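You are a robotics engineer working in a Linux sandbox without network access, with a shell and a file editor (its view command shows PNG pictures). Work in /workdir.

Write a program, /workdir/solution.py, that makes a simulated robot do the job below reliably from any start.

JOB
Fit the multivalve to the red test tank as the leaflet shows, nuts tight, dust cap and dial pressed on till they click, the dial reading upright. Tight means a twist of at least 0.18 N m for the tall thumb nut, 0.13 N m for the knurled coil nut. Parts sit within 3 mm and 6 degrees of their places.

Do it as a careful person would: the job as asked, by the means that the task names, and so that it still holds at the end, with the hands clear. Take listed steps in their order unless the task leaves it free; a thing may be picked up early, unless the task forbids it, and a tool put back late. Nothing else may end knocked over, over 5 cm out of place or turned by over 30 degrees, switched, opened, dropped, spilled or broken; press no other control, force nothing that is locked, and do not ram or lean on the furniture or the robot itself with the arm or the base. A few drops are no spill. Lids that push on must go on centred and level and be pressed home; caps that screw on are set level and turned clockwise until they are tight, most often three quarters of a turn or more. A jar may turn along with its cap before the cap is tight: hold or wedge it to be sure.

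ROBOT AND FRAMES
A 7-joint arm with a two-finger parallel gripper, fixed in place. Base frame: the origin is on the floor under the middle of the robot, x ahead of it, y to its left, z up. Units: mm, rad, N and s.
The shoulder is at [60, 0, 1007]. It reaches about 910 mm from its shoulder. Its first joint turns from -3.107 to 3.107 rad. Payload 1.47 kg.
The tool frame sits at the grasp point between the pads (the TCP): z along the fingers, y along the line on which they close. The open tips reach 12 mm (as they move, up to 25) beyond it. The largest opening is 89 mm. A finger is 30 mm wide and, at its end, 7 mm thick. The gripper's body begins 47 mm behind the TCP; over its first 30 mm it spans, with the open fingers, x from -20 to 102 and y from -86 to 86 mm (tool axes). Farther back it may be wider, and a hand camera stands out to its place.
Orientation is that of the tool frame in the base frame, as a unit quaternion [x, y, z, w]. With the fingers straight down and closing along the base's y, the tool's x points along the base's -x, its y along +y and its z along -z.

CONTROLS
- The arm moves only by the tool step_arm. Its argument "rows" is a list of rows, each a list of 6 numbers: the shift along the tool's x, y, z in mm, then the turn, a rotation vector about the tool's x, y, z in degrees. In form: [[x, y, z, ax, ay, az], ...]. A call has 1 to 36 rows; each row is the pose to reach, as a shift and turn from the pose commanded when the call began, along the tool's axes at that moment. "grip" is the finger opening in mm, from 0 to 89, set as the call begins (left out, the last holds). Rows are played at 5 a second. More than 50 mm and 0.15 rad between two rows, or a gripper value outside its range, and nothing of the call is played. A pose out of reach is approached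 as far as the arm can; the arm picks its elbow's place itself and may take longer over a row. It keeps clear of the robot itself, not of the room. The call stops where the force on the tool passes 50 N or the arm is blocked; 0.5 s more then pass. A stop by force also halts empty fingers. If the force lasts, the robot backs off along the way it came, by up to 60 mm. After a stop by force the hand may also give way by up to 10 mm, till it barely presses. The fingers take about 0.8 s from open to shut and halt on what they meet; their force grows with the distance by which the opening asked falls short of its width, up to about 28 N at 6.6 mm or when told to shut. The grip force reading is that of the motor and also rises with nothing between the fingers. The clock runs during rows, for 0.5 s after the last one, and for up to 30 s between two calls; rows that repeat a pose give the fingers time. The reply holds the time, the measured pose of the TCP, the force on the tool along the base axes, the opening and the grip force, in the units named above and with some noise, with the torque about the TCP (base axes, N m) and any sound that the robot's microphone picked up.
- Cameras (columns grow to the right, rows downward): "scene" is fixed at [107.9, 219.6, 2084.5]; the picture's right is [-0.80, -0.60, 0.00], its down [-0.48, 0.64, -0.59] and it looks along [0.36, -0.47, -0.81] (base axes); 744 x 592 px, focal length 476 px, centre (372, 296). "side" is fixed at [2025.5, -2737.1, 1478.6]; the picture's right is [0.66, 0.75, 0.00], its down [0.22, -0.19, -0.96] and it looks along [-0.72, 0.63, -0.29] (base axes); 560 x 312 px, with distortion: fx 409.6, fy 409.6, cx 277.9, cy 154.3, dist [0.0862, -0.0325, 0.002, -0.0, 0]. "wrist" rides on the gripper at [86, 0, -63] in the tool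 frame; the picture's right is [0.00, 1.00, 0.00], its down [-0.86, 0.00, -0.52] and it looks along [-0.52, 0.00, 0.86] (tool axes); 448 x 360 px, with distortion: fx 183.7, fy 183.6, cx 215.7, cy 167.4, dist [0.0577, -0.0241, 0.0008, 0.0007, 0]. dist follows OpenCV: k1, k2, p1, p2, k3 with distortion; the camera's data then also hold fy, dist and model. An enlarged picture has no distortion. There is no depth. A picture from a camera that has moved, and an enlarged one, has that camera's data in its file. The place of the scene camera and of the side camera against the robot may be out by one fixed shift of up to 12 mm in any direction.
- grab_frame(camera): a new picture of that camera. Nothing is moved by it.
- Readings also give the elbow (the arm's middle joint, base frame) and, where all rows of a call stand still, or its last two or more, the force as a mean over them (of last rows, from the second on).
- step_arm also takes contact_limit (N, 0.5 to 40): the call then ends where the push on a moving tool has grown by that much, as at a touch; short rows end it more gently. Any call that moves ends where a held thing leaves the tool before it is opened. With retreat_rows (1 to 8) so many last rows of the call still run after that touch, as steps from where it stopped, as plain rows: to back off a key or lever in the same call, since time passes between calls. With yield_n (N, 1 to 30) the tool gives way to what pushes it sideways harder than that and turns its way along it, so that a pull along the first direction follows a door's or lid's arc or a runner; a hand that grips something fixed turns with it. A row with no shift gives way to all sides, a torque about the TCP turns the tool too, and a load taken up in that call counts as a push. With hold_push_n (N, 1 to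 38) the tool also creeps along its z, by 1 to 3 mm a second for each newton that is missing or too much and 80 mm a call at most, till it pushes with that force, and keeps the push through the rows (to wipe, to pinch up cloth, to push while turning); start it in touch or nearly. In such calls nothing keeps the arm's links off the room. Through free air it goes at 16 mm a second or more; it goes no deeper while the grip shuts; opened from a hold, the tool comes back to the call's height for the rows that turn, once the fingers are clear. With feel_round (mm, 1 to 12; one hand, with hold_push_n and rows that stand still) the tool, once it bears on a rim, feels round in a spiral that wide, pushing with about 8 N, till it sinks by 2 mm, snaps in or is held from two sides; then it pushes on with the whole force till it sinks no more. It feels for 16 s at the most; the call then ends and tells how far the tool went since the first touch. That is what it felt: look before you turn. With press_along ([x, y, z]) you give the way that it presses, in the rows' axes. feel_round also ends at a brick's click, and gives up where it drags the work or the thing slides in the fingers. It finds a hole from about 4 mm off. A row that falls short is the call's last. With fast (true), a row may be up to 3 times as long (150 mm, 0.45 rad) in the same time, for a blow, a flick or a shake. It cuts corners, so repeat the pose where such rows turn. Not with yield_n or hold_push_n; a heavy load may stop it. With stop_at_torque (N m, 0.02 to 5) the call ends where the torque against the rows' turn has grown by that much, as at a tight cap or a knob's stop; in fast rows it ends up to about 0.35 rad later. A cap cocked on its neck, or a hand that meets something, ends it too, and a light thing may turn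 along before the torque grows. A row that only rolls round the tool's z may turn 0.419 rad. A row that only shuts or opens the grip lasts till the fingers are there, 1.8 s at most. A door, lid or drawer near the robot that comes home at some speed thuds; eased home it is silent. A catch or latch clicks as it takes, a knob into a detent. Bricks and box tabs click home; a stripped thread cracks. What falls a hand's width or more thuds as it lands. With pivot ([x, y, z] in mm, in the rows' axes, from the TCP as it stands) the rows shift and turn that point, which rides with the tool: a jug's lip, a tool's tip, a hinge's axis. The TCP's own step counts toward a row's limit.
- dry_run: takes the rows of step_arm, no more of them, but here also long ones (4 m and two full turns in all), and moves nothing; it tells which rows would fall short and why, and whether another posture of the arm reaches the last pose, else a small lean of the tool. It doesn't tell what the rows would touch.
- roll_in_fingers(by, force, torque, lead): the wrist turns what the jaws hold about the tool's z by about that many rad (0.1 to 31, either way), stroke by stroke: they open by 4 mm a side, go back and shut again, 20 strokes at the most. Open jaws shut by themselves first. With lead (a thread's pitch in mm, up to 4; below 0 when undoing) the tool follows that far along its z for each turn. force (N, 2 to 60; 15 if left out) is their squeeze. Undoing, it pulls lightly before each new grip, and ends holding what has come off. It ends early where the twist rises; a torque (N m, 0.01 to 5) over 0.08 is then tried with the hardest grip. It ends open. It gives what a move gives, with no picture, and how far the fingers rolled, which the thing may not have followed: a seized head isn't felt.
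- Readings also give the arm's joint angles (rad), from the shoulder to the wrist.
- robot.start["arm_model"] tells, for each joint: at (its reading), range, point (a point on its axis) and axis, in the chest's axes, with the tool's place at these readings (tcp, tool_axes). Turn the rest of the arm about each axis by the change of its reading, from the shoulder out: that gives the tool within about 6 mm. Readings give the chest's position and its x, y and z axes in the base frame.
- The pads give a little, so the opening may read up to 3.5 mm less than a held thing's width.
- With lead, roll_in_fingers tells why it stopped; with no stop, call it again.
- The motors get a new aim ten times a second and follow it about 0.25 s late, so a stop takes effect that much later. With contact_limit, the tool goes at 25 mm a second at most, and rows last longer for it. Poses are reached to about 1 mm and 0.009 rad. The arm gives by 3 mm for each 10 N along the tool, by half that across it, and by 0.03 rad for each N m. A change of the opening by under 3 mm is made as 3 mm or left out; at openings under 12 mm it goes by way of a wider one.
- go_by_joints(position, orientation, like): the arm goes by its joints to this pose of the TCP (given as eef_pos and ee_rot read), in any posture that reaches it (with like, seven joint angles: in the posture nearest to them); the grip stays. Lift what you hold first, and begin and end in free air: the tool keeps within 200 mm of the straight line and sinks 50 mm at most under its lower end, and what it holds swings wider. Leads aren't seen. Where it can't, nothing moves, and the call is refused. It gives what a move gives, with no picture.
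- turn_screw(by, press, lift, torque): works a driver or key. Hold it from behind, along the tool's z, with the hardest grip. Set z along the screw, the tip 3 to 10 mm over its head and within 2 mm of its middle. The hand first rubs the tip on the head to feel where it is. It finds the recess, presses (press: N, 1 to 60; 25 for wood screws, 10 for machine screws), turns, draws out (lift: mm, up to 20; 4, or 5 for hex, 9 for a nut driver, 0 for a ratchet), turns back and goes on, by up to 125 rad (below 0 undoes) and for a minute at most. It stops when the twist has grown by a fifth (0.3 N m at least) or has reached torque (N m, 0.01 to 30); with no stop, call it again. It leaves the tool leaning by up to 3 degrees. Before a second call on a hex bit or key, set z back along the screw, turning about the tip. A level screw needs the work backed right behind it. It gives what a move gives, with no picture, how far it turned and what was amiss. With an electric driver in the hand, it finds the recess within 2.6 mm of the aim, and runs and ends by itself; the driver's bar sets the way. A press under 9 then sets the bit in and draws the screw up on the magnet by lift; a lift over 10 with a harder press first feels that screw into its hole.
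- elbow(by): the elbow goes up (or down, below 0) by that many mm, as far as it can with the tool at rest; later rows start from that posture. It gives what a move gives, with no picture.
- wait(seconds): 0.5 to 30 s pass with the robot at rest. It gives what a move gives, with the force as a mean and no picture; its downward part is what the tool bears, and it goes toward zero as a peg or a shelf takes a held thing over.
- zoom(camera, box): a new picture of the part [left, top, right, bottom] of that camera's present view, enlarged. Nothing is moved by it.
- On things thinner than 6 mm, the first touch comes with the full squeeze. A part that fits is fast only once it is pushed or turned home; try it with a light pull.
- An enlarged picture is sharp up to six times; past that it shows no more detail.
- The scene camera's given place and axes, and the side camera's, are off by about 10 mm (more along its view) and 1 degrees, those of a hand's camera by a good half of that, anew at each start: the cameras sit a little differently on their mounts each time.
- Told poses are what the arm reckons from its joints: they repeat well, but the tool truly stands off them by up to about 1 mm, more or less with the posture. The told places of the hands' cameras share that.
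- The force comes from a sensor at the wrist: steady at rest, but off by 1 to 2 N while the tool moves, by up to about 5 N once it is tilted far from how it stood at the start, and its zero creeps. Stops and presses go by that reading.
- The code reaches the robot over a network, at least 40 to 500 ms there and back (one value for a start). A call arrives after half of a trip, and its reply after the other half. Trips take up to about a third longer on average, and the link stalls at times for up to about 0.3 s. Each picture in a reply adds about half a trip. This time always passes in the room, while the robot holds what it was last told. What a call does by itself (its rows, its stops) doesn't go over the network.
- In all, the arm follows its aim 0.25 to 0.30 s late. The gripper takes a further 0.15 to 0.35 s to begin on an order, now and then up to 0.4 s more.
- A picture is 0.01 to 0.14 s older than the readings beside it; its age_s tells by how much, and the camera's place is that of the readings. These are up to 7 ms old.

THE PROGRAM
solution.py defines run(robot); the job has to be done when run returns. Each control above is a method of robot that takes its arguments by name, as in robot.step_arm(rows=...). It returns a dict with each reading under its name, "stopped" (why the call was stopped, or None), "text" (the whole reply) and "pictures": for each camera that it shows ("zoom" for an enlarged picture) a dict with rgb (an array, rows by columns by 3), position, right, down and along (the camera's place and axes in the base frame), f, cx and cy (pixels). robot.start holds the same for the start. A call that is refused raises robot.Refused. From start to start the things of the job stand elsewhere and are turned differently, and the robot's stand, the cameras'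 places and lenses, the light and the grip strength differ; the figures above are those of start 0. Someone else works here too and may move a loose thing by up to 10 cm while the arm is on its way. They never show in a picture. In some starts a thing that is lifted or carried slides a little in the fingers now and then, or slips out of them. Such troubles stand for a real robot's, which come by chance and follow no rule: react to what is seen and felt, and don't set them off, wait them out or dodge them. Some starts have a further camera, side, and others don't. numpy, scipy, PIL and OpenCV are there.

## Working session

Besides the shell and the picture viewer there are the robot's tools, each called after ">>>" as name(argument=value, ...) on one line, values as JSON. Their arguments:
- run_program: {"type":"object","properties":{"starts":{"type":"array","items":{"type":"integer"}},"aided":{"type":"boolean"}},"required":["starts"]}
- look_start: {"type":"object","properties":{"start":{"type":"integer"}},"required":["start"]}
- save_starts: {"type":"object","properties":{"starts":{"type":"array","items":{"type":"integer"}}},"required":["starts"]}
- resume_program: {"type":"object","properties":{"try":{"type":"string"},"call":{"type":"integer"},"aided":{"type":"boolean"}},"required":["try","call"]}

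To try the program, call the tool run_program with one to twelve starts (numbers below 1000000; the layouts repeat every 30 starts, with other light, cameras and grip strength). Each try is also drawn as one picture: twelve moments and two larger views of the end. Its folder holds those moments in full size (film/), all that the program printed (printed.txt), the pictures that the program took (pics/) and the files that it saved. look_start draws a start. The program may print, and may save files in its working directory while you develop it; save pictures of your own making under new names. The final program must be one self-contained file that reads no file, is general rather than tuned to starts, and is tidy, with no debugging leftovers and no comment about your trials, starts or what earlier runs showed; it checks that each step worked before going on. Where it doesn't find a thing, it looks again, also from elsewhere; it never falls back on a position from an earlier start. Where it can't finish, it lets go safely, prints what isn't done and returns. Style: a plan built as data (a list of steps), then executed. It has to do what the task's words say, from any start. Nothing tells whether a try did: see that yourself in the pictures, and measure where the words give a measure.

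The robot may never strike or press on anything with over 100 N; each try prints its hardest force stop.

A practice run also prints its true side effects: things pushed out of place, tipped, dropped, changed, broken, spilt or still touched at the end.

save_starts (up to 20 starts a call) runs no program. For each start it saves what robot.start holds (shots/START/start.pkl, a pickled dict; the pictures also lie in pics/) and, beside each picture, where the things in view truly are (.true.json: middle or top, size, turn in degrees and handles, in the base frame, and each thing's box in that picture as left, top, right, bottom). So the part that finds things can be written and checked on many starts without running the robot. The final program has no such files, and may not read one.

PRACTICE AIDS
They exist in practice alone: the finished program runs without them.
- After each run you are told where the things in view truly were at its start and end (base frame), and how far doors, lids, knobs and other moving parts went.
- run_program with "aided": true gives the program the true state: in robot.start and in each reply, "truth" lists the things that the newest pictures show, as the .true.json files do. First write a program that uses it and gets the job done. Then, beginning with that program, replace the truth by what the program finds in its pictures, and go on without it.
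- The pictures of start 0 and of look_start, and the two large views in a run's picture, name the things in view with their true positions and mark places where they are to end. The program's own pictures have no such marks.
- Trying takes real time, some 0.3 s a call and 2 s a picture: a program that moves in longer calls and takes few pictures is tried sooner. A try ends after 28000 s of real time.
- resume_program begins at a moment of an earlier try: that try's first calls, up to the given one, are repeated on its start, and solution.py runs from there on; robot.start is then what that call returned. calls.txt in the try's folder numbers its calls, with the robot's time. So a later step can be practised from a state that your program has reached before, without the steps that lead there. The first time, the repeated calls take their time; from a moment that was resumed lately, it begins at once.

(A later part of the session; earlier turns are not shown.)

```bash
cd /workdir && cat src/30_picture.py src/40_arm.py
```

```text
# ---------------------------------------------------------------- pictures and edge fitting

class Picture:
    """One camera picture. mount is the camera's error of place, shared by all of its pictures."""

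    def __init__(self, data, mount=None, tool=None, opening=None):
        self.rgb = np.asarray(data["rgb"])
        self.smooth = cv2.GaussianBlur(self.rgb.astype(np.float32), (0, 0), 0.8)
        self.focal = np.array([data["f"], data.get("fy", data["f"])], float)
        self.centre = np.array([data["cx"], data["cy"]], float)
        self.dist = np.array(data.get("dist", np.zeros(5)), float)
        self.told = shift(data["position"])
        axes = np.c_[data["right"], data["down"], data["along"]]
        self.told[:3, :3] = Rotation.from_matrix(axes).as_matrix()
        self.mount = np.zeros(6) if mount is None else mount
        self.tool, self.opening = tool, opening
        self.slopes = {}

    @property
    def pose(self):
        return nudged(self.told, self.mount)

    @property
    def eye(self):
        return place(self.pose)

    def project(self, points, pose=None):
        """Pixel places of points; those far outside the view land far outside the picture."""
        local = apply(inverse(self.pose if pose is None else pose), points)
        flat = local[..., :2] / np.maximum(local[..., 2:], 1e-3)
        if self.dist.any():
            k1, k2, p1, p2, _ = self.dist
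            x, y = flat[..., 0], flat[..., 1]
            r2 = np.minimum(x * x + y * y, 3.0)
            gain = 1 + k1 * r2 + k2 * r2 * r2
            bent = np.stack([x * gain + 2 * p1 * x * y + p2 * (r2 + 2 * x * x),
                             y * gain + p1 * (r2 + 2 * y * y) + 2 * p2 * x * y], -1)
            flat = np.where(r2[..., None] < 3.0, bent, flat * 10)
        return np.clip(flat * self.focal + self.centre - 0.5, -3e4, 3e4)

    def rays(self, pixels):
        flat = (np.asarray(pixels, float).reshape(-1, 2) + 0.5 - self.centre) / self.focal
        if self.dist.any():
            flat = cv2.undistortPoints(flat[:, None], np.eye(3), self.dist)[:, 0]
        return unit(np.c_[flat, np.ones(len(flat))] @ self.pose[:3, :3].T)

    def on_level(self, pixels, height):
        rays = self.rays(pixels)
        return self.eye + rays * (height - self.eye[2]) / np.minimum(rays[:, 2:], -1e-3)

    def scale_at(self, point):
        """Pixels for each mm at that point."""
        return self.focal[0] / max((point - self.eye) @ axis(self.pose), 20.0)

    def shows(self, pixels, border=2):
        height, width = self.rgb.shape[:2]
        return ((pixels[..., 0] > border) & (pixels[..., 0] < width - 1 - border)
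                & (pixels[..., 1] > border) & (pixels[..., 1] < height - 1 - border))

    def slope_field(self, blur):
        """Products of the colour slopes (uu, uv, vv) after a blur of that many pixels."""
        blur = round(max(blur, 0.7) * 2) / 2
        if blur not in self.slopes:
            image = cv2.GaussianBlur(np.sqrt(self.rgb.astype(np.float32) + 8) * 22, (0, 0), blur)
            du, dv = (cv2.Sobel(image, -1, *order) * (blur / 8) for order in ((1, 0), (0, 1)))
            self.slopes[blur] = np.dstack([(a * b).mean(2) for a, b in ((du, du), (du, dv), (dv, dv))])
        return self.slopes[blur]

    def hides(self, points, others=()):
        """Which points lie behind the hand or behind other things."""
        hidden = np.zeros(len(points), bool)
        eye = self.eye
        if self.tool is not None:
            hidden |= hidden_by(hand_in_view(round(self.opening, 1)), self.tool, eye, points, 0.4)
        for shape, pose in others:
            hidden |= hidden_by(shape, pose, eye, points, -0.3)
        return hidden


def sample(image, pixels):
    """Values of an image at an array of pixel places."""
    flat = pixels.reshape(-1, 2).astype(np.float32)
    padded = np.resize(flat, (-(-len(flat) // 1024), 1024, 2))
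    values = cv2.remap(image, padded, None, cv2.INTER_LINEAR, borderMode=cv2.BORDER_REPLICATE)
    return values.reshape(-1, *image.shape[2:])[:len(flat)].reshape(pixels.shape[:-1] + image.shape[2:])


def visible_edges(picture, shape, pose, others, spacing):
    """Edge points of a shape that the picture shows: own places, pixels and pixel normals."""
    eye = apply(inverse(pose), picture.eye)
    edges = np.vstack([piece for solid in shape for piece in solid.outline(eye, spacing)])
    edges = edges[~hidden_by(shape, np.eye(4), eye, edges[:, :3], -0.05)]
    points = apply(pose, edges[:, :3])
    pixels = picture.project(points)
    keep = picture.shows(pixels) & ~picture.hides(points, others)
    edges, pixels = edges[keep], pixels[keep]
    along = unit(picture.project(apply(pose, edges[:, :3] + 0.05 * edges[:, 3:])) - pixels)
    return edges[:, :3], pixels, along[:, ::-1] * (1, -1)


def nearest_edges(picture, pixels, normals, reach):
    """Offset along each normal to a strong edge within reach pixels, and the edge's strength."""
    span = int(np.ceil(reach)) + 2
    steps = np.arange(-span, span + 1)
    line = pixels[:, None] + normals[:, None] * steps[None, :, None]
    along = (normals[:, ::-1] * (1, -1))[:, None]
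    profile = np.mean([sample(picture.smooth, line + along * k) for k in (-3, -1.5, 0, 1.5, 3)], axis=0)
    profile = np.sqrt(profile + 8) * 22
    slope = np.linalg.norm(profile[:, 2:] - profile[:, :-2], axis=2) / 3.5
    middle, before, after = slope[:, 1:-1], slope[:, :-2], slope[:, 2:]
    peak = (middle >= before) & (middle > after)
    worth = peak * middle / (middle + 10) * np.exp(-(steps[2:-2] / (reach + 0.5)) ** 2)
    index = np.arange(len(pixels)), worth.argmax(1)
    bend = np.minimum(before[index] + after[index] - 2 * middle[index], -1e-6)
    offset = steps[2:-2][index[1]] + np.clip(0.5 * (before[index] - after[index]) / bend, -1, 1)
    return offset, middle[index] * peak[index]


def grid(step, *reaches):
    """Shifts on a regular grid, up to the given reach along each axis."""
    return np.array(choices(*[np.arange(-(reach // step), reach // step + 1) * step for reach in reaches])).T


def edge_scores(pictures, shape, pose, shifts, step, others=()):
    """How well the shape's edges meet those of the pictures, for each shift of the pose."""
    total, count = np.zeros(len(shifts)), 0
    spacing = float(np.clip(np.ptp(hull_of(shape), axis=0).max() / 14, 1.8, 16.0))
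    for picture in pictures:
        points, _, normals = visible_edges(picture, shape, pose, others, spacing)
        if len(points):
            pixels = picture.project(apply(pose, points) + shifts[:, None])
            field = sample(picture.slope_field(0.6 * step * picture.scale_at(place(pose))), pixels)
            u, v = normals.T
            across = np.maximum(field[..., 0] * u * u + 2 * field[..., 1] * u * v + field[..., 2] * v * v, 0)
            along = np.sqrt(np.maximum(field[..., 0] + field[..., 2] - across, 0))
            across = np.sqrt(across)
            total += (np.maximum(across - along, 0) / (across + 5) * picture.shows(pixels)).sum(1)
            count += len(points)
    return total / (count + 10)


def search(pictures, shape, poses, shifts, step, others=(), keep=1):
    """The best of the poses, each at its best shift, as (score, pose) pairs."""
    found = []
    for pose in poses:
        scores = edge_scores(pictures, shape, pose, shifts, step, others)
        found.append((float(scores.max()), shift(shifts[scores.argmax()]) @ pose))
    return sorted(found, key=lambda pair: -pair[0])[:keep]


@dataclass
class Fit:
    """A fitted pose, the mean support of its edges (0 to 1) and the count of edge points in view."""
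    pose: np.ndarray
    quality: float
    count: int

    @property
    def evidence(self):
        return (self.quality - 0.27) * self.count


def refine(pictures, shape, pose, slack, others=(), reaches=(3, 2, 1.2, 0.8, 0.6), prior=None):
    """Fits a shape's edges to pictures.

    slack holds the expected error of the prior pose along and about its own axes;
    a zero keeps that value fixed.
    """
    slack = np.asarray(slack, float)
    free = np.flatnonzero(slack)
    prior = pose if prior is None else prior
    change = gap(prior, pose)
    spacing = float(np.clip(np.ptp(hull_of(shape), axis=0).max() / 40, 1.0, 2.0))
    for reach in reaches:
        pose = nudged(prior, change)
        matches = [match_edges(picture, shape, pose, others, spacing, reach) for picture in pictures]

        def errors(values):
            trial = nudged(prior, values)
            return np.concatenate([match.errors(trial) for match in matches])

        weights = np.concatenate([match.weights for match in matches])
        if len(weights) < 12:
            return Fit(pose, 0.0, len(weights))
        change = robust_step(errors, change, free, slack, weights, reach)
    pose = nudged(prior, change)
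    matches = [match_edges(picture, shape, pose, others, spacing, 0.6) for picture in pictures]
    support = np.concatenate([match.support for match in matches])
    return Fit(pose, float(support.mean()) if len(support) else 0.0, len(support))


def locate(picture, shape, pose, shifts, slack, others=(), starts=5):
    """Fits a shape near a pose, starting anew from each of the most promising shifts."""
    scores = edge_scores([picture], shape, pose, shifts, 0.75, others)
    fits = []
    while len(fits) < starts and scores.max() > 0:
        best = shifts[scores.argmax()]
        scores[length(shifts - best) < 1.4] = 0
        fits.append(refine([picture], shape, shift(best) @ pose, slack, others, (1.0, 0.7, 0.6)))
    return max(fits, key=lambda fit: fit.evidence, default=Fit(pose, 0.0, 0))


@dataclass
class Match:
    """Edge points of a shape, paired with the edges found beside them in a picture."""
    picture: Picture
    points: np.ndarray
    found: np.ndarray
    normals: np.ndarray
    weights: np.ndarray
    support: np.ndarray
    scale: float

    def errors(self, pose, camera=None):
        pixels = self.picture.project(apply(pose, self.points), camera)
        return ((pixels - self.found) * self.normals).sum(1) / self.scale


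def match_edges(picture, shape, pose, others, spacing, reach):
    points, pixels, normals = visible_edges(picture, shape, pose, others, spacing)
    if not len(points):
        return Match(picture, points, pixels, normals, np.zeros(0), np.zeros(0), 1.0)
    scale = picture.scale_at(apply(pose, points.mean(0)))
    offset, strength = nearest_edges(picture, pixels, normals, max(reach * scale, 1.5))
    weights = strength ** 2 / (strength ** 2 + 2.3 ** 2)
    support = weights * np.exp(-0.5 * (offset / max(0.4 * scale, 0.8)) ** 2)
    return Match(picture, points, pixels + normals * offset[:, None], normals, weights, support, scale)


def robust_step(errors, values, free, slack, weights, reach):
    """Reweighted least squares on errors (mm), with a pull of each value towards zero."""
    residual = errors(values)
    nudges = np.minimum(slack[free], 1.0) * 1e-3
    slopes = np.array([(errors(values + np.eye(len(values))[i] * step) - residual) / step
                       for i, step in zip(free, nudges)]).T
    step = np.zeros(len(free))
    for width in reach * np.array([1.0, 0.6, 0.4, 0.3, 0.3]):
        left = residual + slopes @ step
        trust = weights / (1 + (left / width) ** 2) ** 2 / max(0.8, reach) ** 2
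        normal = slopes.T @ (slopes * trust[:, None]) + np.diag(slack[free] ** -2.0)
        step = -np.linalg.solve(normal, slopes.T @ (trust * residual) + values[free] / slack[free] ** 2)
    values = values.copy()
    values[free] += step
    return values


# ---------------------------------------------------------------- the arm

EASY_STRETCH = 628.0
FULL_STRETCH = 641.0


class Setback(Exception):
    """A step did not go as planned and has to be tried anew."""


class Dropped(Setback):
    """The held part has left the fingers."""


@dataclass
class Posture:
    """How the arm stands, elbow up, for a tool pose or a stack of them (approximate)."""
    wrist: np.ndarray
    forearm: np.ndarray
    stretch: np.ndarray
    twist: np.ndarray
    bend: np.ndarray
    roll: np.ndarray

    @property
    def strain(self):
        """A cost that grows towards the joints' limits and is infinite beyond them."""
        twist = self.twist * np.minimum(np.abs(self.bend) / 0.5, 1)
        possible = ((self.stretch < FULL_STRETCH) & (self.stretch > 190) & (self.roll < 2.75)
                    & (self.bend > -1.2) & (self.bend < 2.3) & (twist < 1.35))
        cost = ((np.maximum(self.stretch - 620, 0) / 14) ** 2 + (np.maximum(260 - self.stretch, 0) / 50) ** 2
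                + (self.roll / 2.3) ** 4 + (twist / 0.9) ** 2)
        return np.where(possible, cost, np.inf)


class Arm:
    """Moves the tool to poses in the base frame and keeps the latest readings."""

    def __init__(self, robot):
        self.robot = robot
        self.sounds = []
        self._take(robot.start)
        self.aim = self.pose
        model = robot.start["arm_model"]
        joints = np.array(model["point"])
        self.shoulder = np.array(robot.start["chest position"]) + joints[0]
        self.upper_arm = length(joints[3] - joints[1])
        self.forearm = length(joints[5] - joints[3])
        hand_axis = np.array(model["axis"][6])
        hand = np.array(model["tcp"]) - joints[5]
        self.hand_length = hand @ hand_axis
        self.hand_offset = length(hand - hand_axis * self.hand_length)

    def _take(self, reply):
        self.reply = reply
        self.pose = shift(reply["eef_pos"])
        self.pose[:3, :3] = Rotation.from_quat(reply["ee_rot"]).as_matrix()
        self.opening = reply["opening"]
        self.force = np.array(reply.get("mean force", reply["contact_force"]), float)
        self.torque = np.array(reply["ft_torque"], float)
        self.sounds += [line for line in reply["text"].splitlines() if line.startswith("heard")]

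    def heard(self, *sounds):
        return any(sound in line for line in self.sounds for sound in sounds)

    def call(self, control, **arguments):
        """Runs a control that steers by itself; the aim is then where the tool stands."""
        self._take(getattr(self.robot, control)(**arguments))
        self.aim = self.pose
        return self.reply["stopped"] or ""

    def rows(self, poses):
        steps = gap(self.aim, np.array(poses))
        return np.round(np.c_[steps[:, :3], steps[:, 3:] / DEG], 3).tolist()

    def step(self, poses, loaded=False, **options):
        """One step_arm call through the poses; returns why it stopped, if it did."""
        self._take(self.robot.step_arm(rows=self.rows(poses), **options))
        stop, miss = self.reply["stopped"] or "", gap(poses[-1], self.pose)
        if stop or "measured one" in self.reply["text"] or (length(miss[:3]) > 8 and not loaded):
            self.aim = self.pose
        else:
            self.aim = poses[-1] if loaded else nudged(poses[-1], 0.2 * miss)
        if "left the tool" in stop:
            raise Dropped("the part slipped out of the fingers")
        return stop

    def grip(self, opening):
        self.step([self.aim] * 2, grip=float(np.clip(opening, 0, 89)))

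    def follow(self, poses, stride=45.0, **options):
        """Plays poses in as many rows and calls as they need; returns why it stopped, if it did."""
        rows, last = [], self.aim
        for pose in poses:
            step = gap(last, pose)
            count = int(max(length(step[:3]) / stride, length(step[3:]) / 0.14)) + 1
            rows += [nudged(last, step * (k + 1) / count) for k in range(count)]
            last = pose
        while rows:
            too_far = length(gap(self.aim, np.array(rows[:35]))[:, 3:]) > 2.8
            count = too_far.argmax() + 1 if too_far.any() else len(too_far)
            part, rows = rows[:count], rows[count:]
            stop = self.step(part if rows else part + part[-1:], **options)
            if stop or length(place(self.pose) - place(part[-1])) > 8:
                return stop or "it fell short"
        return ""

    def go(self, poses, **options):
        stop = self.follow(poses, **options)
        if stop:
            raise Setback(f"the arm did not get through: {stop}")

    def reaches(self, poses):
        """Asks the robot whether it could go through the poses from where it stands."""
        picks = np.unique(np.linspace(0, len(poses) - 1, 30).round().astype(int))
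        try:
            return "every row is in reach" in self.robot.dry_run(rows=self.rows([poses[k] for k in picks]))["text"]
        except self.robot.Refused:
            return True

    def bearing(self, point):
        return heading(point - self.shoulder)

    def angles(self, pose):
        """The tool's lean from straight down, and its yaw, counted on from the arm's bearing."""
        lean = turn_between(-Z, axis(pose))
        bearing = self.bearing(place(pose))
        return lean, bearing + wrap(yaw_of(turn(-lean) @ pose) - bearing)

    def line(self, start, end, stride=45.0):
        """Poses from start to end, along a straight line, that keep the wrist off its stop."""
        (lean0, yaw0), (lean1, yaw1) = self.angles(start), self.angles(end)
        if start is self.aim:
            roll = self.reply["joint angles"][6]
            yaw0 += 2 * np.pi * np.round((self.bearing(place(start)) - roll - yaw0) / (2 * np.pi))
        if length(gap(start, end)[3:]) < 0.1:
            yaw1 = yaw0 + wrap(yaw1 - yaw0)
        way = place(end) - place(start)
        count = int(max(length(way) / stride, (length(lean1 - lean0) + abs(yaw1 - yaw0)) / 0.13)) + 1
        t = np.arange(1, count + 1) / count
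        return (shift(place(start) + np.outer(t, way)) @ turn(lean0 + np.outer(t, lean1 - lean0))
                @ pointing_down(yaw0 + (yaw1 - yaw0) * t))

    def leaning(self, poses, pivot, limit=EASY_STRETCH):
        """The poses, each leant outwards about a point of the tool as far as the reach needs."""
        pivots = apply(poses, pivot)[:, None]
        sideways = unit(np.cross(pivots - self.shoulder, Z))
        options = swung(poses[:, None], sideways * np.arange(0, 50, 0.5)[:, None] * DEG, pivots)
        fits = self.posture(options).stretch <= np.reshape(limit, (-1, 1)) + 0.01
        return options[np.arange(len(poses)), fits.argmax(1)]

    def posture(self, pose):
        z = axis(pose)
        level = unit((place(pose) - self.shoulder) * (1, 1, 0))
        outward = dot(turn(turn_between(-Z, z))[..., :3, :3], level[..., None, :])
        for _ in range(5):
            wrist = place(pose) - z * self.hand_length - outward * self.hand_offset
            stretch = length(wrist - self.shoulder)
            line = unit(wrist - self.shoulder)
            side = unit(np.cross(Z, line))
            cosine = (stretch ** 2 + self.forearm ** 2 - self.upper_arm ** 2) / (2 * stretch * self.forearm)
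            droop = np.arccos(np.clip(cosine, -1, 1))[..., None] + 0.22
            forearm = line * np.cos(droop) + np.cross(side, line) * np.sin(droop)
            across = unit(forearm - z * dot(forearm, z)[..., None])
            outward = unit(outward + across * np.sign(dot(across, outward) + 1e-9)[..., None])
        return Posture(wrist, forearm, stretch, twist=between(np.cross(outward, z), side),
                       bend=np.arctan2(dot(forearm, outward), dot(forearm, z)),
                       roll=between(outward, pose[..., :3, 0]))
```

```bash
cd /workdir && cat src/50_eye.py src/60_bench.py src/70_finding.py src/75_scout.py
```

```text
# ---------------------------------------------------------------- the wrist camera

class Eye:
    """Takes wrist pictures and knows where the camera truly sits on the hand."""

    def __init__(self, robot, arm):
        self.robot, self.arm = robot, arm
        self.mount = np.zeros(6)
        self.first = Picture(robot.start["pictures"]["wrist"], self.mount, arm.pose, arm.opening)
        self.on_hand = inverse(arm.pose) @ self.first.told

    def camera(self, tool):
        return nudged(tool @ self.on_hand, self.mount)

    def wide(self):
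        data = self.robot.grab_frame(camera="wrist")["pictures"]["wrist"]
        return Picture(data, self.mount, self.arm.pose, self.arm.opening)

    def close(self, point, radius):
        """An enlarged picture of a ball round the point."""
        camera = self.camera(self.arm.pose)
        size = np.array(self.first.rgb.shape[1::-1], float)
        middle = self.first.project(point, camera)
        ball = self.first.project(point + radius * np.vstack([camera[:3, :2].T, -camera[:3, :2].T]), camera)
        half = size * min((np.abs(ball - middle).max(0) / size).max(), 0.5)
        half = np.maximum(half, size / 12)
        middle = np.clip(middle, half, size - half)
        box = [int(round(value)) for value in (*(middle - half), *(middle + half))]
        data = self.robot.zoom(camera="wrist", box=box)["pictures"]["zoom"]
        return Picture(data, self.mount, self.arm.pose, self.arm.opening)

    def viewpoint(self, point, yaw, pitch, distance):
        """The tool pose that has the point in mid-picture, leaning as far as the reach needs.

        yaw counts from the arm's bearing; pitch turns the view towards straight down.
        """
        leans = np.arange(-45, 60, 3) * DEG
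        tools = turn(Z, self.arm.bearing(point)) @ turn(Y, -leans) @ pointing_down(yaw) @ turn(Y, pitch)
        cameras = tools @ self.on_hand
        tools = put_at(tools, point - axis(cameras) * distance - place(cameras))
        posture = self.arm.posture(tools)
        cost = np.abs(leans) + 0.05 * np.minimum(posture.strain, 100) + 2 * (posture.stretch > EASY_STRETCH)
        return tools[cost.argmin()]

    def calibrate(self, views, shape, pose):
        """Solves for the camera's mount and the pose of a shape from (picture, own fit) views."""
        slack = np.array([6, 6, 6, 0.015, 0.015, 0.015, 20, 20, 20, 0, 0, 0.1])
        values = np.r_[self.mount, np.zeros(6)]
        matches = [match_edges(picture, shape, fit, (), 2.0, 0.8) for picture, fit in views]
        for reach in (12, 6, 3, 1.5, 1.0, 0.8):
            if reach < 2:
                current = nudged(pose, values[6:])
                matches = [match_edges(picture, shape, current, (), 2.0, reach) for picture, _ in views]

            def errors(trial):
                return np.concatenate([match.errors(nudged(pose, trial[6:]), nudged(match.picture.told, trial[:6]))
                                       for match in matches])

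            weights = np.concatenate([match.weights for match in matches]) * max(reach, 0.8) ** 2
            values = robust_step(errors, values, np.flatnonzero(slack), slack, weights, reach)
            self.mount[:] = values[:6]
        support = np.concatenate([match.support for match in matches])
        return Fit(nudged(pose, values[6:]), float(support.mean()), len(support))


def red_discs(picture):
    """Places of red discs that would be as wide as the tank, the largest in the picture first."""
    red, green, blue = picture.smooth.transpose(2, 0, 1)
    mask = ((red > 1.35 * green + 6) & (red > 1.35 * blue + 6) & (green < 1.35 * blue + 10)).astype(np.uint8)
    mask = cv2.morphologyEx(mask, cv2.MORPH_OPEN, np.ones((3, 3), np.uint8))
    places = []
    for contour in sorted(cv2.findContours(mask, cv2.RETR_EXTERNAL, cv2.CHAIN_APPROX_NONE)[0],
                          key=cv2.contourArea, reverse=True)[:5]:
        if cv2.contourArea(contour) < 400:
            break
        hull = cv2.convexHull(contour)[:, 0]
        if picture.rays(hull)[:, 2].max() > -0.25:
            continue
        flat = (picture.on_level(hull, picture.eye[2] - 100) - picture.eye)[:, :2]
        middle, sides, _ = cv2.minAreaRect(flat.astype(np.float32))
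        if min(sides) > 0.6 * max(sides):
            scale = 2 * TANK_RADIUS / np.sqrt(sides[0] * sides[1])
            places.append(picture.eye + np.r_[middle, -100] * scale + Z * 22)
    return places


def fit_tank(picture, guess, yaws, reach):
    """The tank's pose in one picture, searched for near a guess."""
    ray = unit(guess - picture.eye)
    steps = grid(2.5, reach, reach, 2.5 * (reach // 4))
    shifts = steps * (1, 1, 0) + steps[:, 2:] * 2.5 * ray
    [(_, pose)] = search([picture], TANK[:2] + TANK[6:], [shift(guess)], shifts, 2.5)
    pose = refine([picture], TANK[:2] + TANK[6:], pose, (8, 8, 12, 0, 0, 0), reaches=(3, 2, 1)).pose
    tries = search([picture], TANK, [pose @ turn(Z * yaw) for yaw in yaws], grid(1.5, 1.5, 1.5, 0), 1.5, keep=3)
    fits = [refine([picture], TANK, pose, (5, 5, 8, 0.02, 0.02, 0.05)) for _, pose in tries]
    return max(fits, key=lambda fit: fit.quality)


def tank_guesses(arm, eye):
    """Places where the tank may stand, from the first picture and then from a sweep."""
    yield from red_discs(eye.first)
    height = place(eye.first.tool)[2] - arm.shoulder[2]
    for bearing in (25, 65, -15, 105, -55, -95):
        view = shift(arm.shoulder) @ turn(Z, bearing * DEG) @ shift(480, 0, height) @ turn(Y, -40 * DEG)
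        arm.go(arm.line(arm.aim, view @ pointing_down(0)))
        yield from red_discs(eye.wide())


def find_tank(arm, eye):
    """Finds the tank from above, then calibrates the camera on it; returns the tank's pose."""
    safe = place(eye.first.tool)[2]
    for guess in tank_guesses(arm, eye):
        if not 250 < length(guess - arm.shoulder) < 900:
            continue
        view = eye.viewpoint(guess, 0, 31 * DEG, max(safe - guess[2] + 98, 300))
        arm.go(arm.line(arm.aim, view))
        discs = [disc for disc in red_discs(eye.wide()) if length(disc - guess) < 200]
        if not discs:
            continue
        fit = fit_tank(eye.close(discs[0], 125), discs[0], np.arange(0, 360, 4) * DEG, 15)
        if fit.quality < 0.4:
            continue
        pose, views = shift(place(fit.pose)) @ turn(Z * yaw_of(fit.pose)), []
        for yaw, pitch in ((0, 31), (100, 5), (0, 55), (-100, 5)):
            arm.go(arm.line(arm.aim, eye.viewpoint(place(pose), yaw * DEG, pitch * DEG, 230)))
            picture = eye.close(place(pose), 95)
            yaws = [yaw_of(pose) + offset * DEG for offset in (-3, 0, 3, 177, 180, 183)]
            fit = fit_tank(picture, place(pose), yaws, 10)
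            pose = shift(place(fit.pose)) @ turn(Z * yaw_of(fit.pose))
            views.append((picture, fit.pose))
        fit = eye.calibrate(views, TANK, pose)
        if fit.quality > 0.4:
            return fit.pose
    raise Setback("the tank was not found")


# ---------------------------------------------------------------- the bench and the ways over it

WORK_AREA = ((-274, -224), (326, 330))


@dataclass(eq=False)
class Thing:
    """Something that the hand has to keep clear of. Loose parts also have a kind."""
    shape: tuple
    pose: np.ndarray
    kind: object = None

    @property
    def middle(self):
        return middle_of(self.shape, self.pose)


class Bench:
    """What is known to stand on the bench."""

    def __init__(self, arm, tank):
        self.arm, self.tank = arm, tank
        self.level = place(tank)[2] - TANK_HEIGHT
        self.things = [Thing(TANK, tank)]

    def add(self, shape, pose, kind=None):
        self.things.append(Thing(shape, pose, kind))
        return self.things[-1]

    def solids(self, *without):
        return [(thing.shape, thing.pose) for thing in self.things if thing not in without]

    def covers(self, points, border=0.0):
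        flat = apply(inverse(self.tank), points)[..., :2]
        low, high = np.array(WORK_AREA)
        return ((flat > low + border) & (flat < high - border)).all(-1)

    def distance(self, points, solids, cap):
        """How far each point is from the solids; distances beyond the cap are not worked out."""
        result = np.full(len(points), float(cap))
        for shape, pose in solids:
            hull = apply(pose, hull_of(shape))
            near = np.flatnonzero(points[:, 2] < hull[:, 2].max() + cap)
            for k in (0, 1):
                near = near[np.abs(points[near, k] - (hull[:, k].max() + hull[:, k].min()) / 2)
                            < np.ptp(hull[:, k]) / 2 + cap]
            if len(near):
                result[near] = np.minimum(result[near], distance_to(shape, pose, points[near]))
        return result

    def clearance(self, tools, opening, solids, load=None):
        """For each tool pose, the least room between the solids and the hand with its load.

        The bench's top counts apart, as the second value: fingertips may come close to it.
        """
        body = hand_points(round(opening))
        if load is not None:
            body = np.vstack([body, np.c_[load, np.zeros(len(load))]])
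        small, large = body[body[:, 3] < 20], body[body[:, 3] >= 20]
        posture = self.arm.posture(tools)
        limb = posture.wrist[:, None] - posture.forearm[:, None] * np.array([[0.0], [70.0], [140.0]])
        groups = ((apply(tools, small[:, :3]), small[:, 3], 25),
                  (np.concatenate([apply(tools, large[:, :3]), limb], 1), np.r_[large[:, 3], 55, 55, 55], 75))
        room, height = [], []
        for points, needs, cap in groups:
            distances = self.distance(points.reshape(-1, 3), solids, cap).reshape(points.shape[:2])
            room.append((distances - needs).min(1))
            height.append((points[..., 2] - needs).min(1) - self.level)
        return np.min(room, 0), np.min(height, 0)

    def route(self, start, end, opening, solids, load=None):
        """Poses from start to end (up, across, down) that stay as low as they can, or None."""
        arm = self.arm
        pivot = np.array([0, 0, tip_reach(opening)]) if load is None else load.mean(0)
        ends = np.array([start, end])
        room, height = self.clearance(ends, opening, solids, load)
        stretch = np.clip(arm.posture(ends).stretch, EASY_STRETCH, FULL_STRETCH)

        def leg(a, b, side=None):
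            poses = arm.line(a, b, 12.0 if side is not None else 20.0)
            poses = arm.leaning(poses, pivot, stretch.max() if side is None else stretch[side])
            near, low = self.clearance(poses, opening, solids, load)
            if side is None:
                free = near.min() > 11 and low.min() > 14
            else:
                free = near.min() > min(room[side] - 1, 5) and low.min() > min(height[side] - 1, 5)
            return list(poses) if free else None

        def at(pose, level, point=None):
            point = place(pose) if point is None else point
            return put_at(pose, np.r_[point[:2], level])

        first, last = place(start), place(end)
        lifts = (0, 18, 32, 50, 70, 95, 120, 150, 190, 240)
        options = [(max(up + first[2], last[2] + down), up + first[2], share)
                   for up in lifts for down in lifts for share in (0, 0.35, 0.55, 0.75)
                   if (share == 0 and (up == 0 or down == 0)) or (load is not None and up + first[2] < last[2] + down)]
        options = {(top, top if share == 0 else low, share) for top, low, share in options}
        legs = {}
        for top, low, share in sorted(options, key=lambda o: o[0] - 0.8 * o[2] * (o[0] - o[1])):
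            via = first + (last - first) * share
            steps = [(("up", low), start, at(start, low), 0), (("down", top), at(end, top), end, 1)]
            if share:
                steps[1:1] = [(("low", low, share), at(start, low), at(end, low, via), None),
                              (("rise", low, top, share), at(end, low, via), at(end, top, via), None),
                              (("high", top, share), at(end, top, via), at(end, top), None)]
            else:
                steps[1:1] = [(("over", top), at(start, top), at(end, top), None)]
            for key, *arguments in steps:
                if key not in legs:
                    legs[key] = leg(*arguments)
                if legs[key] is None:
                    break
            else:
                return [pose for key, *_ in steps for pose in legs[key]][:-1] + [end]
        return None


# ---------------------------------------------------------------- finding things

def find_leaflet(picture, tank):
    """The pose of the leaflet, whose white margin stands out from what lies round it."""
    foot = np.arange(-200, 201, 20.0)
    rise = np.arange(15, 160, 20.0)
    inside = np.vstack([np.c_[foot, 0 * foot, 0 * foot + 4], *(np.c_[0 * rise + x, 0 * rise, rise] for x in (-206, 206))])
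    outward = np.vstack([np.tile(-Z, (len(foot), 1)), np.tile(-X, (len(rise), 1)), np.tile(X, (len(rise), 1))])
    light = np.log(picture.smooth.min(2) + 10)
    best, reach = np.array([45.0, 170.0, 0.0]), np.array([130.0, 100.0, 24.0])
    for step in (np.array([10.0, 5.0, 2.0]), np.array([3.0, 1.5, 0.6])):
        x, y, yaw = choices(*[b + np.arange(-r, r + 0.1, s) for b, r, s in zip(best, reach, step)])
        poses = tank @ shift(x, y, -TANK_HEIGHT) @ turn(Z, yaw * DEG) @ LEAFLET_LEAN
        inner, outer = (picture.project(apply(poses, inside + outward * away)) for away in (0, 11))
        contrast = np.clip(sample(light, inner) - sample(light, outer), -0.1, 0.3) * picture.shows(inner)
        k = contrast.sum(1).argmax()
        best, reach = np.array([x[k], y[k], yaw[k]]), 2 * step
    return poses[k]


class TopView:
    """A picture laid out on the bench's top, with each cell's colour against the bare top."""

    def __init__(self, picture, bench, points, solids, margin=2):
        self.picture, self.points = picture, points
        self.step = length(points[0, 1] - points[0, 0])
        pixels = picture.project(points)
        free = picture.shows(pixels, 3) & bench.covers(points, -4)
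        free[free] = ~picture.hides(points[free], solids)
        self.free = ndimage.binary_erosion(free, iterations=margin, border_value=1)
        logs = np.log(sample(picture.smooth if self.step < 2 else picture.rgb.astype(np.float32), pixels) + 8)
        usual = np.median(logs[self.free], 0) if self.free.any() else np.zeros(3)
        logs = np.where(self.free[..., None], logs - usual, 0)
        bare = cv2.medianBlur(np.clip(logs * 80 + 128, 0, 255).astype(np.uint8), int(36 / self.step) * 2 + 1)
        tint = logs - (bare - 128.0) / 80
        red, green, blue = tint.transpose(2, 0, 1)
        self.light = tint.mean(2)
        self.colours = {"yellow": (np.minimum(red, green) - blue > 0.45) & (red > green),
                        "blue": blue - red > 0.4, "green": green - np.maximum(red, blue) > 0.2}
        self.busy = np.sqrt(self.blurred((self.light - self.blurred(self.light, 3)) ** 2, 3))
        chroma = length(tint - self.light[..., None])
        self.odd = np.minimum(np.max([np.abs(self.light) / 0.5, chroma / 0.3, self.busy / 0.12], 0), 1) * self.free

    @classmethod
    def round(cls, picture, bench, point, solids):
        """The view of the patch on which a part at that point shows."""
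        x, y = np.meshgrid(np.arange(-55.0, 56), np.arange(-55.0, 56))
        middle = picture.on_level(picture.project(point), bench.level)[0]
        return cls(picture, bench, middle + np.stack([x, y, 0 * x], -1), solids)

    def blurred(self, values, radius):
        return cv2.GaussianBlur(values.astype(np.float32), (0, 0), radius / self.step)

    def covered(self, shape, pose, grow=0.0):
        flat = self.points.reshape(-1, 3)
        return hidden_by(shape, pose, self.picture.eye, flat, grow).reshape(self.free.shape)

    def spots(self):
        """Places where something small stands out from the bench, the clearest first."""
        strength = self.blurred(self.odd, 5) / (self.blurred(self.free, 5) * 0.7 + 0.3)
        found = []
        while strength.max() > 0.58 and len(found) < 14:
            point = self.points.reshape(-1, 3)[strength.argmax()]
            for _ in range(4):
                weights = self.odd ** 3 * (length(self.points - point) < 26) + 1e-9
                point = (self.points * weights[..., None]).sum((0, 1)) / weights.sum()
            strength[length(self.points - self.points.reshape(-1, 3)[strength.argmax()]) < 15] = 0
            strength[length(self.points - point) < 27] = 0
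            found.append(point)
        return found

    def likeness(self, kind, pose):
        """How well the cells that a part would cover agree with its looks; about 1 at best."""
        inside = self.covered(kind.shape, pose, -0.5) & self.free
        beside = self.covered(kind.shape, pose, 7.0) & ~self.covered(kind.shape, pose, 2.5) & self.free
        if inside.sum() < 60:
            return -1.0
        share = {name: mask[inside].mean() for name, mask in self.colours.items()}
        light, apart = self.light[inside], self.odd[inside].mean() - self.odd[beside].sum() / (beside.sum() + 1)
        if kind.colour != "grey":
            return apart + min(share[kind.colour], 0.6) - 0.3 - 2 * (share[kind.colour] < 0.25)
        if share["yellow"] + share["blue"] + share["green"] > 0.3:
            return -1.0
        if kind is GAUGE and axis(pose)[2] > 0.7:
            return apart + min(face_match(self.picture, pose), 0.7) * 2 - 1
        shine = np.percentile(light, 90) - np.median(light) + np.percentile(light, 95)
        return apart + np.clip(shine if kind is NUT else -shine, -0.3, 0.2)


def face_match(picture, poses):
    """For each pose of the dial, how well the picture agrees with the scale and letters on its face."""
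    x, y = grid(0.8, 16, 16).T
    x, y = (values[np.hypot(x, y) < 15.5] for values in (x, y))
    scale = (np.abs(np.hypot(x, y + 3) - 11.2) < 2.85) & (np.abs(np.arctan2(x, y + 3)) < 80 * DEG)
    ink = scale + 0.5 * ((np.abs(x) < 8.5) & (np.abs(y + 9.3) < 3)) + 1.0 * (np.hypot(x, y + 3) < 2)
    points = apply(poses, np.c_[x, y, 0 * x + GAUGE.height])
    shown = ~picture.hides(points.reshape(-1, 3)).reshape(points.shape[:-1])
    dark = -sample(picture.smooth, picture.project(points)).min(-1)
    dark, ink = (values - (values * shown).sum(-1, keepdims=True) / (shown.sum(-1, keepdims=True) + 1e-9)
                 for values in (dark, ink))
    return dot(unit(dark * shown), unit(ink * shown))


def upended(kind, pose):
    """The pose that fills the same room with the part's ends swapped."""
    return pose @ shift(0, 0, kind.height) @ turn(Y, np.pi)


def resting_poses(kind):
    """Lists of poses in which a part can rest with its middle over the origin, one for each attitude."""
    lying = shift(0, 0, kind.radius) @ turn(Z, circle(24)) @ turn(Y, np.pi / 2) @ shift(0, 0, -kind.height / 2)
    if kind is SEAL:
        return [[np.eye(4)], [shift(0, 0, RING_STAND[0].high[2])]]
    if kind in (MAGNET, KNOB):
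        return [[np.eye(4)], lying[:12]]
    return [[np.eye(4)], [upended(kind, np.eye(4))], lying]


def resting_slack(pose):
    """The slack of a part on the bench: free along the top, tight in height and tilt."""
    up = np.abs(pose[2, :3])
    return np.r_[4 - 3.6 * up / up.max(), np.where(up[:2] > 0.5, 0.15, 0.02), 0]


def plug_fit(pictures, poses, solids):
    """The coil's pose, among turns of the given ones about their axes, with the plug best borne out."""
    def fit(pose):
        others = [*solids, (COIL[:1], pose)]
        support = np.concatenate([match_edges(picture, COIL[1:], pose, others, 1.0, 0.8).support
                                  for picture in pictures])
        return Fit(pose, support.sum() / (len(support) + 1e-9), len(support))

    best = max((fit(pose @ turn(Z, spin)) for pose in poses for spin in circle(72)), key=lambda f: f.evidence)
    return max((fit(best.pose @ turn(Z, spin * DEG)) for spin in range(-4, 5)), key=lambda f: f.evidence)


def with_its_turn(picture, kind, pose, solids):
    """The pose of a keyed part with its turn about its own axis made out."""
    if kind is MAGNET:
        return plug_fit([picture], [pose, upended(kind, pose)], solids).pose
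    if kind is GAUGE and axis(pose) @ unit(picture.eye - place(pose)) > 0.3:
        for spins in (circle(60), np.arange(-6, 6.1, 0.5) * DEG):
            poses = pose @ turn(Z, spins)
            pose = poses[face_match(picture, poses).argmax()]
    return pose


@dataclass
class Sighting:
    kind: Kind
    pose: np.ndarray
    score: float


def identify(picture, bench, point, solids, kinds=SMALL_KINDS):
    """What lies on the bench near the point and how, the likeliest reading first."""
    view = TopView.round(picture, bench, point, solids)
    near = length(view.points - view.points[55, 55]) < 45
    spots = [spot for spot in view.spots() if length(spot - view.points[55, 55]) < 32]
    sightings = []
    for kind in kinds:
        if kind.colour == "grey":
            spot = min(spots, key=lambda spot: length(spot - view.points[55, 55]), default=None)
        else:
            cells = view.points[view.colours[kind.colour] & near]
            spot = cells.mean(0) if len(cells) > (300 if kind is SEAL else 120) else None
        if spot is None:
            continue
        shape = kind.shape[:1] if kind is MAGNET else kind.shape
        for poses in resting_poses(kind):
            middle = picture.on_level(picture.project(spot), bench.level + middle_of(shape, poses[0])[2])[0]
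            poses = shift(middle[0], middle[1], bench.level) @ np.array(poses)
            tries = search([picture], shape, poses, grid(1.5, 9, 9, 0), 1.5, solids, keep=3)
            fit = max((refine([picture], shape, pose, resting_slack(pose), solids, (1.8, 1.2, 0.8, 0.6))
                       for _, pose in tries), key=lambda fit: fit.evidence)
            if kind.colour == "grey" and fit.quality > 0.25:
                fit = locate(picture, shape, fit.pose, grid(0.75, 4.5, 4.5, 0), resting_slack(fit.pose), solids)
            pose = with_its_turn(picture, kind, fit.pose, solids)
            score = view.likeness(kind, pose) + fit.quality + 0.4 * np.tanh(fit.evidence / 50)
            sightings.append(Sighting(kind, pose, score))
    return sorted(sightings, key=lambda sighting: -sighting.score)


class Scout:
    """Takes the camera to places with a clear view, and keeps the bench's list of things true."""

    def __init__(self, arm, eye, bench):
        self.arm, self.eye, self.bench = arm, eye, bench

    def lookouts(self, point, radius, distance, slant, side=None, without=()):
        """Tool poses with a clear view of a ball round the point, the most convenient first.

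        slant is the wished angle of the view from straight down, side its wished heading.
        """
        arm, eye = self.arm, self.eye
        slants, sides, scales, leans, yaws = choices(
            np.unique(np.maximum(slant + np.array([-15, 0, 15, 30]) * DEG, 0)), circle(8), (1, 1.35),
            np.array([0, 16, 32, 48]) * DEG, np.arange(-135, 136, 30) * DEG)
        keep = (slants > 0) | (sides == 0)
        slants, sides, scales, leans, yaws = (values[keep] for values in (slants, sides, scales, leans, yaws))
        eyes = point + axis(turn(Z, sides) @ turn(Y, slants)) * distance * scales[:, None]
        tools = turn(Z, arm.bearing(point)) @ turn(Y, -leans) @ pointing_down(yaws)
        tools = put_at(tools, eyes - apply(tools, place(eye.on_hand)))
        seen = unit(dot(inverse(tools @ eye.on_hand)[:, :3, :3], (point - eyes)[:, None]))
        spread = np.arctan(radius / distance / scales)
        framed = ((np.arctan2(seen[:, 1], seen[:, 2]) - spread > -42 * DEG) & (seen[:, 1] < 0.1)
                  & (np.abs(np.arctan2(seen[:, 0], seen[:, 2])) + spread < 48 * DEG))
        cost = (arm.posture(tools).strain + np.abs(slants - slant) / (12 * DEG) + 3 * (scales - 1) + leans
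                + 0.3 * length(gap(arm.aim, tools)[:, 3:]) + np.abs(seen[:, 0]) + np.where(framed, 0, np.inf))
        if side is not None:
            cost += 1.5 * np.abs(wrap(sides - side))
        order = np.argsort(cost)[:300]
        order = order[np.isfinite(cost[order])]
        room, height = self.bench.clearance(tools[order], arm.opening, self.bench.solids())
        order = order[(room > 12) & (height > 20)][:80]
        targets = point + 0.6 * min(radius, 30) * np.array([0 * X, X, -X, Y, -Y])
        for k in order:
            blockers = self.bench.solids(*without) + [(hand_in_view(round(arm.opening)), tools[k])]
            cost[k] += 8 * np.any([hidden_by(*solid, eyes[k], targets, 0) for solid in blockers], 0).mean()
        return tools[order[np.argsort(cost[order])]]

    def visit(self, point, radius, distance, slant=0.0, side=None, without=()):
        for tool in self.lookouts(point, radius, distance, slant, side, without)[:12]:
            way = self.bench.route(self.arm.aim, tool, self.arm.opening, self.bench.solids())
            if way and self.arm.reaches(way):
                return self.arm.go(way)
        raise Setback("there is no way to a place with a view")
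```

```bash
cd /workdir && cat dev/build.py dev/rec.py dev/y1.py dev/core.py dev/t6.py dev/show.py dev/pr.sh; ls runs | tail -30
```

```text
import glob,sys
src=''.join(open(f).read() for f in sorted(glob.glob('/workdir/src/*.py')))
for f in sys.argv[1:]: src+='\n\n'+open(f).read()
open('/workdir/solution.py','w').write(src.rstrip('\n')+'\n')
import pickle, time, traceback
np.set_printoptions(precision=2, suppress=True, linewidth=160)
KNOWN=['mean force','time','eef_pos','ee_rot','contact_force','ft_torque','opening','finger_force','joint angles','elbow',"joints allow a turn about the tool's z of",'chest position','chest axes','truth']
class Rec:
    """Records all calls of a run."""
    def __init__(s, robot):
        s._r = robot; s.start = robot.start; s.Refused = robot.Refused; s.log = [('start', {}, robot.start)]
    def __getattr__(s, name):
        def call(**kw):
            r = getattr(s._r, name)(**kw); s.log.append((name, kw, r))
            extra = [l for l in r['text'].split('\n') if l.split(':')[0] not in KNOWN and 'every row is in reach' not in l and 'changed by as much' not in l]
            if extra and name not in ('zoom', 'grab_frame'): print('   !!', len(s.log) - 1, name, [e[:200] for e in extra])
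            return r
        return call
    def dump(s): pickle.dump(s.log, open('log.pkl', 'wb'))
def say(arm, t=''):
    r = arm.reply; print(t, 't', r['time'], 'p', r['eef_pos'], 'F', arm.force, 'T', r['ft_torque'], 'w', r['opening'], r['finger_force'])
def truth_of(robot, name):
    for _, _, r in robot.log[::-1]:
        t = [o for o in r.get('truth') or [] if o['name'] == name]
        if t: return t
def rel(a, b):
    g = gap(a, b); return np.r_[g[:3], g[3:] / DEG]
SHAPES={'valve coil':COIL,'tall thumb nut':THUMB_NUT,'dust cap':DUST_CAP,'level dial':DIAL,'knurled coil nut':COIL_NUT}
def run(robot):
    robot = Rec(robot); meta={'looks':[]}
    try:
        arm = Arm(robot); eye = Eye(robot, arm)
        tank = find_tank(arm, eye); meta.update(tank=tank, mount=eye.mount.copy())
        bench = Bench(arm, tank); scout = Scout(arm, eye, bench)
        bench.add(VALVE, tank @ shift(210, 40, 0)); bench.add(VALVE_STAND, tank @ shift(210, 40, -70)); bench.add(RING_STAND, tank @ shift(145, -120, -70))
        guard = bench.add(LEAFLET_ROOM, tank @ shift(45, 110, -70) @ LEAFLET_LEAN)
        arm.grip(44)
        arm.go(arm.line(arm.aim, eye.viewpoint(apply(tank, (0, -20, -70)), 0, 26 * DEG, 420))); p = eye.wide(); meta['looks'].append(('over', len(robot.log) - 1))
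        guard.pose = find_leaflet(p, tank); meta['leaflet'] = guard.pose
        truth = {}
        for _, _, r in robot.log:
            for o in r.get('truth') or []: truth[(o['name'], *o['centre'])] = o
        loose = [o for o in truth.values() if o['name'] in SHAPES]; meta['truth'] = list(truth.values()); print(len(loose), 'loose')
        eye.close(apply(tank, (210, 40, 0)), 95); meta['looks'].append(('valve far', len(robot.log) - 1))
        eye.close(apply(tank, (145, -120, -57)), 50); meta['looks'].append(('ring far', len(robot.log) - 1))
        for i, o in enumerate(loose):
            eye.close(np.array(o['centre']), 45); meta['looks'].append(('far', len(robot.log) - 1, o))
        things = [bench.add((Tube(0, 0, 20, 0, 27),), shift(*o['centre'][:2], bench.level)) for o in loose]
        for o, thing in sorted(zip(loose, things), key=lambda a: heading(apply(inverse(tank), a[0]['centre'])[[1, 0]])):
            c = np.array(o['centre'])
            scout.visit(c, 36, 170, 0, without=[thing]); eye.close(c, 36); meta['looks'].append(('top', len(robot.log) - 1, o))
            scout.visit(c, 36, 150, 35 * DEG, without=[thing]); eye.close(c, 36); meta['looks'].append(('slant', len(robot.log) - 1, o))
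        say(arm, 'end')
    finally:
        robot.dump(); pickle.dump(meta, open('meta.pkl', 'wb'))
import glob,os
_src=''.join(open(f).read() for f in sorted(glob.glob('/workdir/src/*.py')))
exec(compile(_src,'core_src','exec'))
import pickle
from PIL import Image, ImageDraw
def tool_of(d):
    T=np.eye(4); T[:3,3]=d['tool'][0]; T[:3,:3]=d['tool'][1]; return T
def overlay(pic,items,others=(),zoom=1,spacing=1.5):
    im=cv2.resize(pic.rgb,None,fx=zoom,fy=zoom,interpolation=cv2.INTER_CUBIC).copy()
    for shape,pose in items:
        _,px,_=visible_edges(pic,shape,pose,others,spacing)
        for u,v in px: cv2.circle(im,(int(round((u+.5)*zoom-.5)),int(round((v+.5)*zoom-.5))),0 if zoom<2 else 1,(255,0,255),-1)
    return im
def sheet(ims,out,cols=4):
    h=max(i.shape[0] for i in ims); w=max(i.shape[1] for i in ims)
    W=np.zeros((h*((len(ims)+cols-1)//cols),w*cols,3),np.uint8)
    for k,i in enumerate(ims): W[(k//cols)*h:(k//cols)*h+i.shape[0],(k%cols)*w:(k%cols)*w+i.shape[1]]=i
    Image.fromarray(W).save(out)
np.set_printoptions(precision=2,suppress=True,linewidth=160)
class R: pass
def load(run):
    log=pickle.load(open(run+'/log.pkl','rb')); r=R(); r.start=log[0][2]; arm=Arm(r); eye=Eye(r,arm); pics=[]
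    for k,(name,kw,rep) in enumerate(log):
        if name in('zoom','grab_frame'):
            p=Picture(rep['pictures']['zoom' if name=='zoom' else kw['camera']],eye.mount,arm.pose,arm.opening); p.k=k; p.kind=name; p.truth=rep.get('truth'); pics.append(p)
        elif name!='dry_run': arm._take(rep)
    return log,arm,eye,pics
import json
def things_of(i): return json.load(open(f'/workdir/shots/{i}/pics/000_scene.true.json'))['things']
def true_tank(i):
    t=[o for o in things_of(i) if o['name']=='multivalve'][0]
    return shift(t['centre'][0],t['centre'][1],810)@turn(Z*t['yaw']*DEG)@shift(-213.5,-40,0)
NAME2SHAPE={'valve coil':COIL,'tall thumb nut':THUMB_NUT,'dust cap':DUST_CAP,'level dial':DIAL,'knurled coil nut':COIL_NUT}
def datasets():
    for run in sorted(glob.glob('/workdir/runs/02[67]_*')):
        m=pickle.load(open(run+'/meta.pkl','rb'))
        if len(m['looks'])<10: continue
        log,arm,eye,pics=load(run); eye.mount[:]=m['mount']
        yield run.split('start')[1],m,arm,eye,{p.k:p for p in pics}
def true_pose(o,level):
    if o['tilt']>45: return shift(*o['centre'][:2],level+12.6)@turn(Z,o['yaw']*DEG+np.pi)@turn(Y,np.pi/2)@shift(0,0,-17.5)
    return shift(*o['centre'][:2],level)@turn(Z,o['yaw']*DEG)@shift(0,-2*(o['name']=='valve coil'),0)
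NAME2KIND={'valve coil':MAGNET,'tall thumb nut':NUT,'dust cap':CAP,'level dial':GAUGE,'knurled coil nut':KNOB,'seal ring':SEAL,'multivalve':BODY}
def bench_of(m,arm):
    tank=m['tank']; bench=Bench(arm,tank)
    bench.add(VALVE, tank @ shift(210, 40, 0)); bench.add(VALVE_STAND, tank @ shift(210, 40, -70)); bench.add(RING_STAND, tank @ shift(145, -120, -70)); bench.add(LEAFLET,m['leaflet'])
    return bench
import sys; sys.path.insert(0,'/workdir/dev')
from core import *
import time
bad=[]; rows={}
t0=time.time(); n=0
for s,m,arm,eye,P in datasets():
    bench=bench_of(m,arm)
    for l in m['looks']:
        if l[0] not in sys.argv[1].split(','): continue
        o=l[2]; kind=NAME2KIND[o['name']]; p=P[l[1]]; tp=true_pose(o,bench.level); c=np.array(o['centre'],float)
        now=[t for t in p.truth or [] if t['name']==o['name'] and length(np.array(t['centre'])-c)<3]
        hid=p.hides(c+np.array([[0,0,5],[8,0,5],[-8,0,5],[0,8,5],[0,-8,5]]),bench.solids()).mean()
        S=identify(p,bench,c+(3,-3,0),bench.solids()); n+=1
        if not now or hid>0.5: print(s,l[0],kind.name,'absent/hidden',hid,[(x.kind.name,round(float(x.score),2)) for x in S[:1]]); continue
        b=S[0] if S else None
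        err=gap(tp,b.pose) if b else None
        ok=b and b.kind is kind and length(middle_of(kind.shape,tp)-middle_of(kind.shape,b.pose))<3.5 and between(axis(tp),axis(b.pose))<.15 and (not kind.keyed or abs(err[5])<.1)
        if ok: rows.setdefault(kind.name,[]).append((b.score,b.score-(S[1].score if len(S)>1 else 0),length(middle_of(kind.shape,tp)-middle_of(kind.shape,b.pose)),abs(err[5])/DEG*kind.keyed))
        else:
            print(s,l[0],kind.name,'BAD hid',hid,[(x.kind.name,int(round(axis(x.pose)[2])),round(float(x.score),2)) for x in S[:3]],err)
            bad.append(overlay(p,[(b.kind.shape,b.pose)] if b else []))
for k,v in rows.items(): v=np.array(v); print(k,len(v),'score min/med',v[:,0].min().round(2),np.median(v[:,0]).round(2),'margin',np.sort(v[:,1])[:3],'pos',v[:,2].max().round(1),'yaw',v[:,3].max().round(1))
print((time.time()-t0)/n)
if bad: sheet(bad[:16],'/tmp/a.png',4)
import sys,glob; sys.path.insert(0,'/workdir/dev')
from core import *
run=sorted(glob.glob('/workdir/runs/*'))[-1] if sys.argv[1]=='last' else glob.glob('/workdir/runs/'+sys.argv[1]+'*')[0]
log,arm,eye,pics=load(run)
a=int(sys.argv[2]) if len(sys.argv)>2 else 0
b=int(sys.argv[3]) if len(sys.argv)>3 else 10**6
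ims=[]
for p in pics:
    if a<=p.k<=b:
        im=(255*(p.rgb/255.)**0.7).astype(np.uint8); cv2.putText(im,str(p.k),(4,16),0,0.55,(255,255,0),2); ims.append(im)
sheet(ims,'/tmp/a.png',int(sys.argv[4]) if len(sys.argv)>4 else 4)
R=$(ls -d /workdir/runs/* | tail -1); grep -v '!!.*stopped in row' $R/printed.txt | sed 's/"stopped in row.*"//' | cut -c1-190 | head -${1:-30}
011_start14
011_start18
011_start2
011_start5
012_start0
013_start0
014_start0
015_start0
016_start0
017_start0
018_start0
019_start0
020_start0
021_start0
022_start0
023_start0
024_start0
025_start0
026_start2
026_start9
027_start1
027_start10
027_start14
027_start17
027_start18
027_start3
027_start4
027_start5
027_start7
027_start8
```

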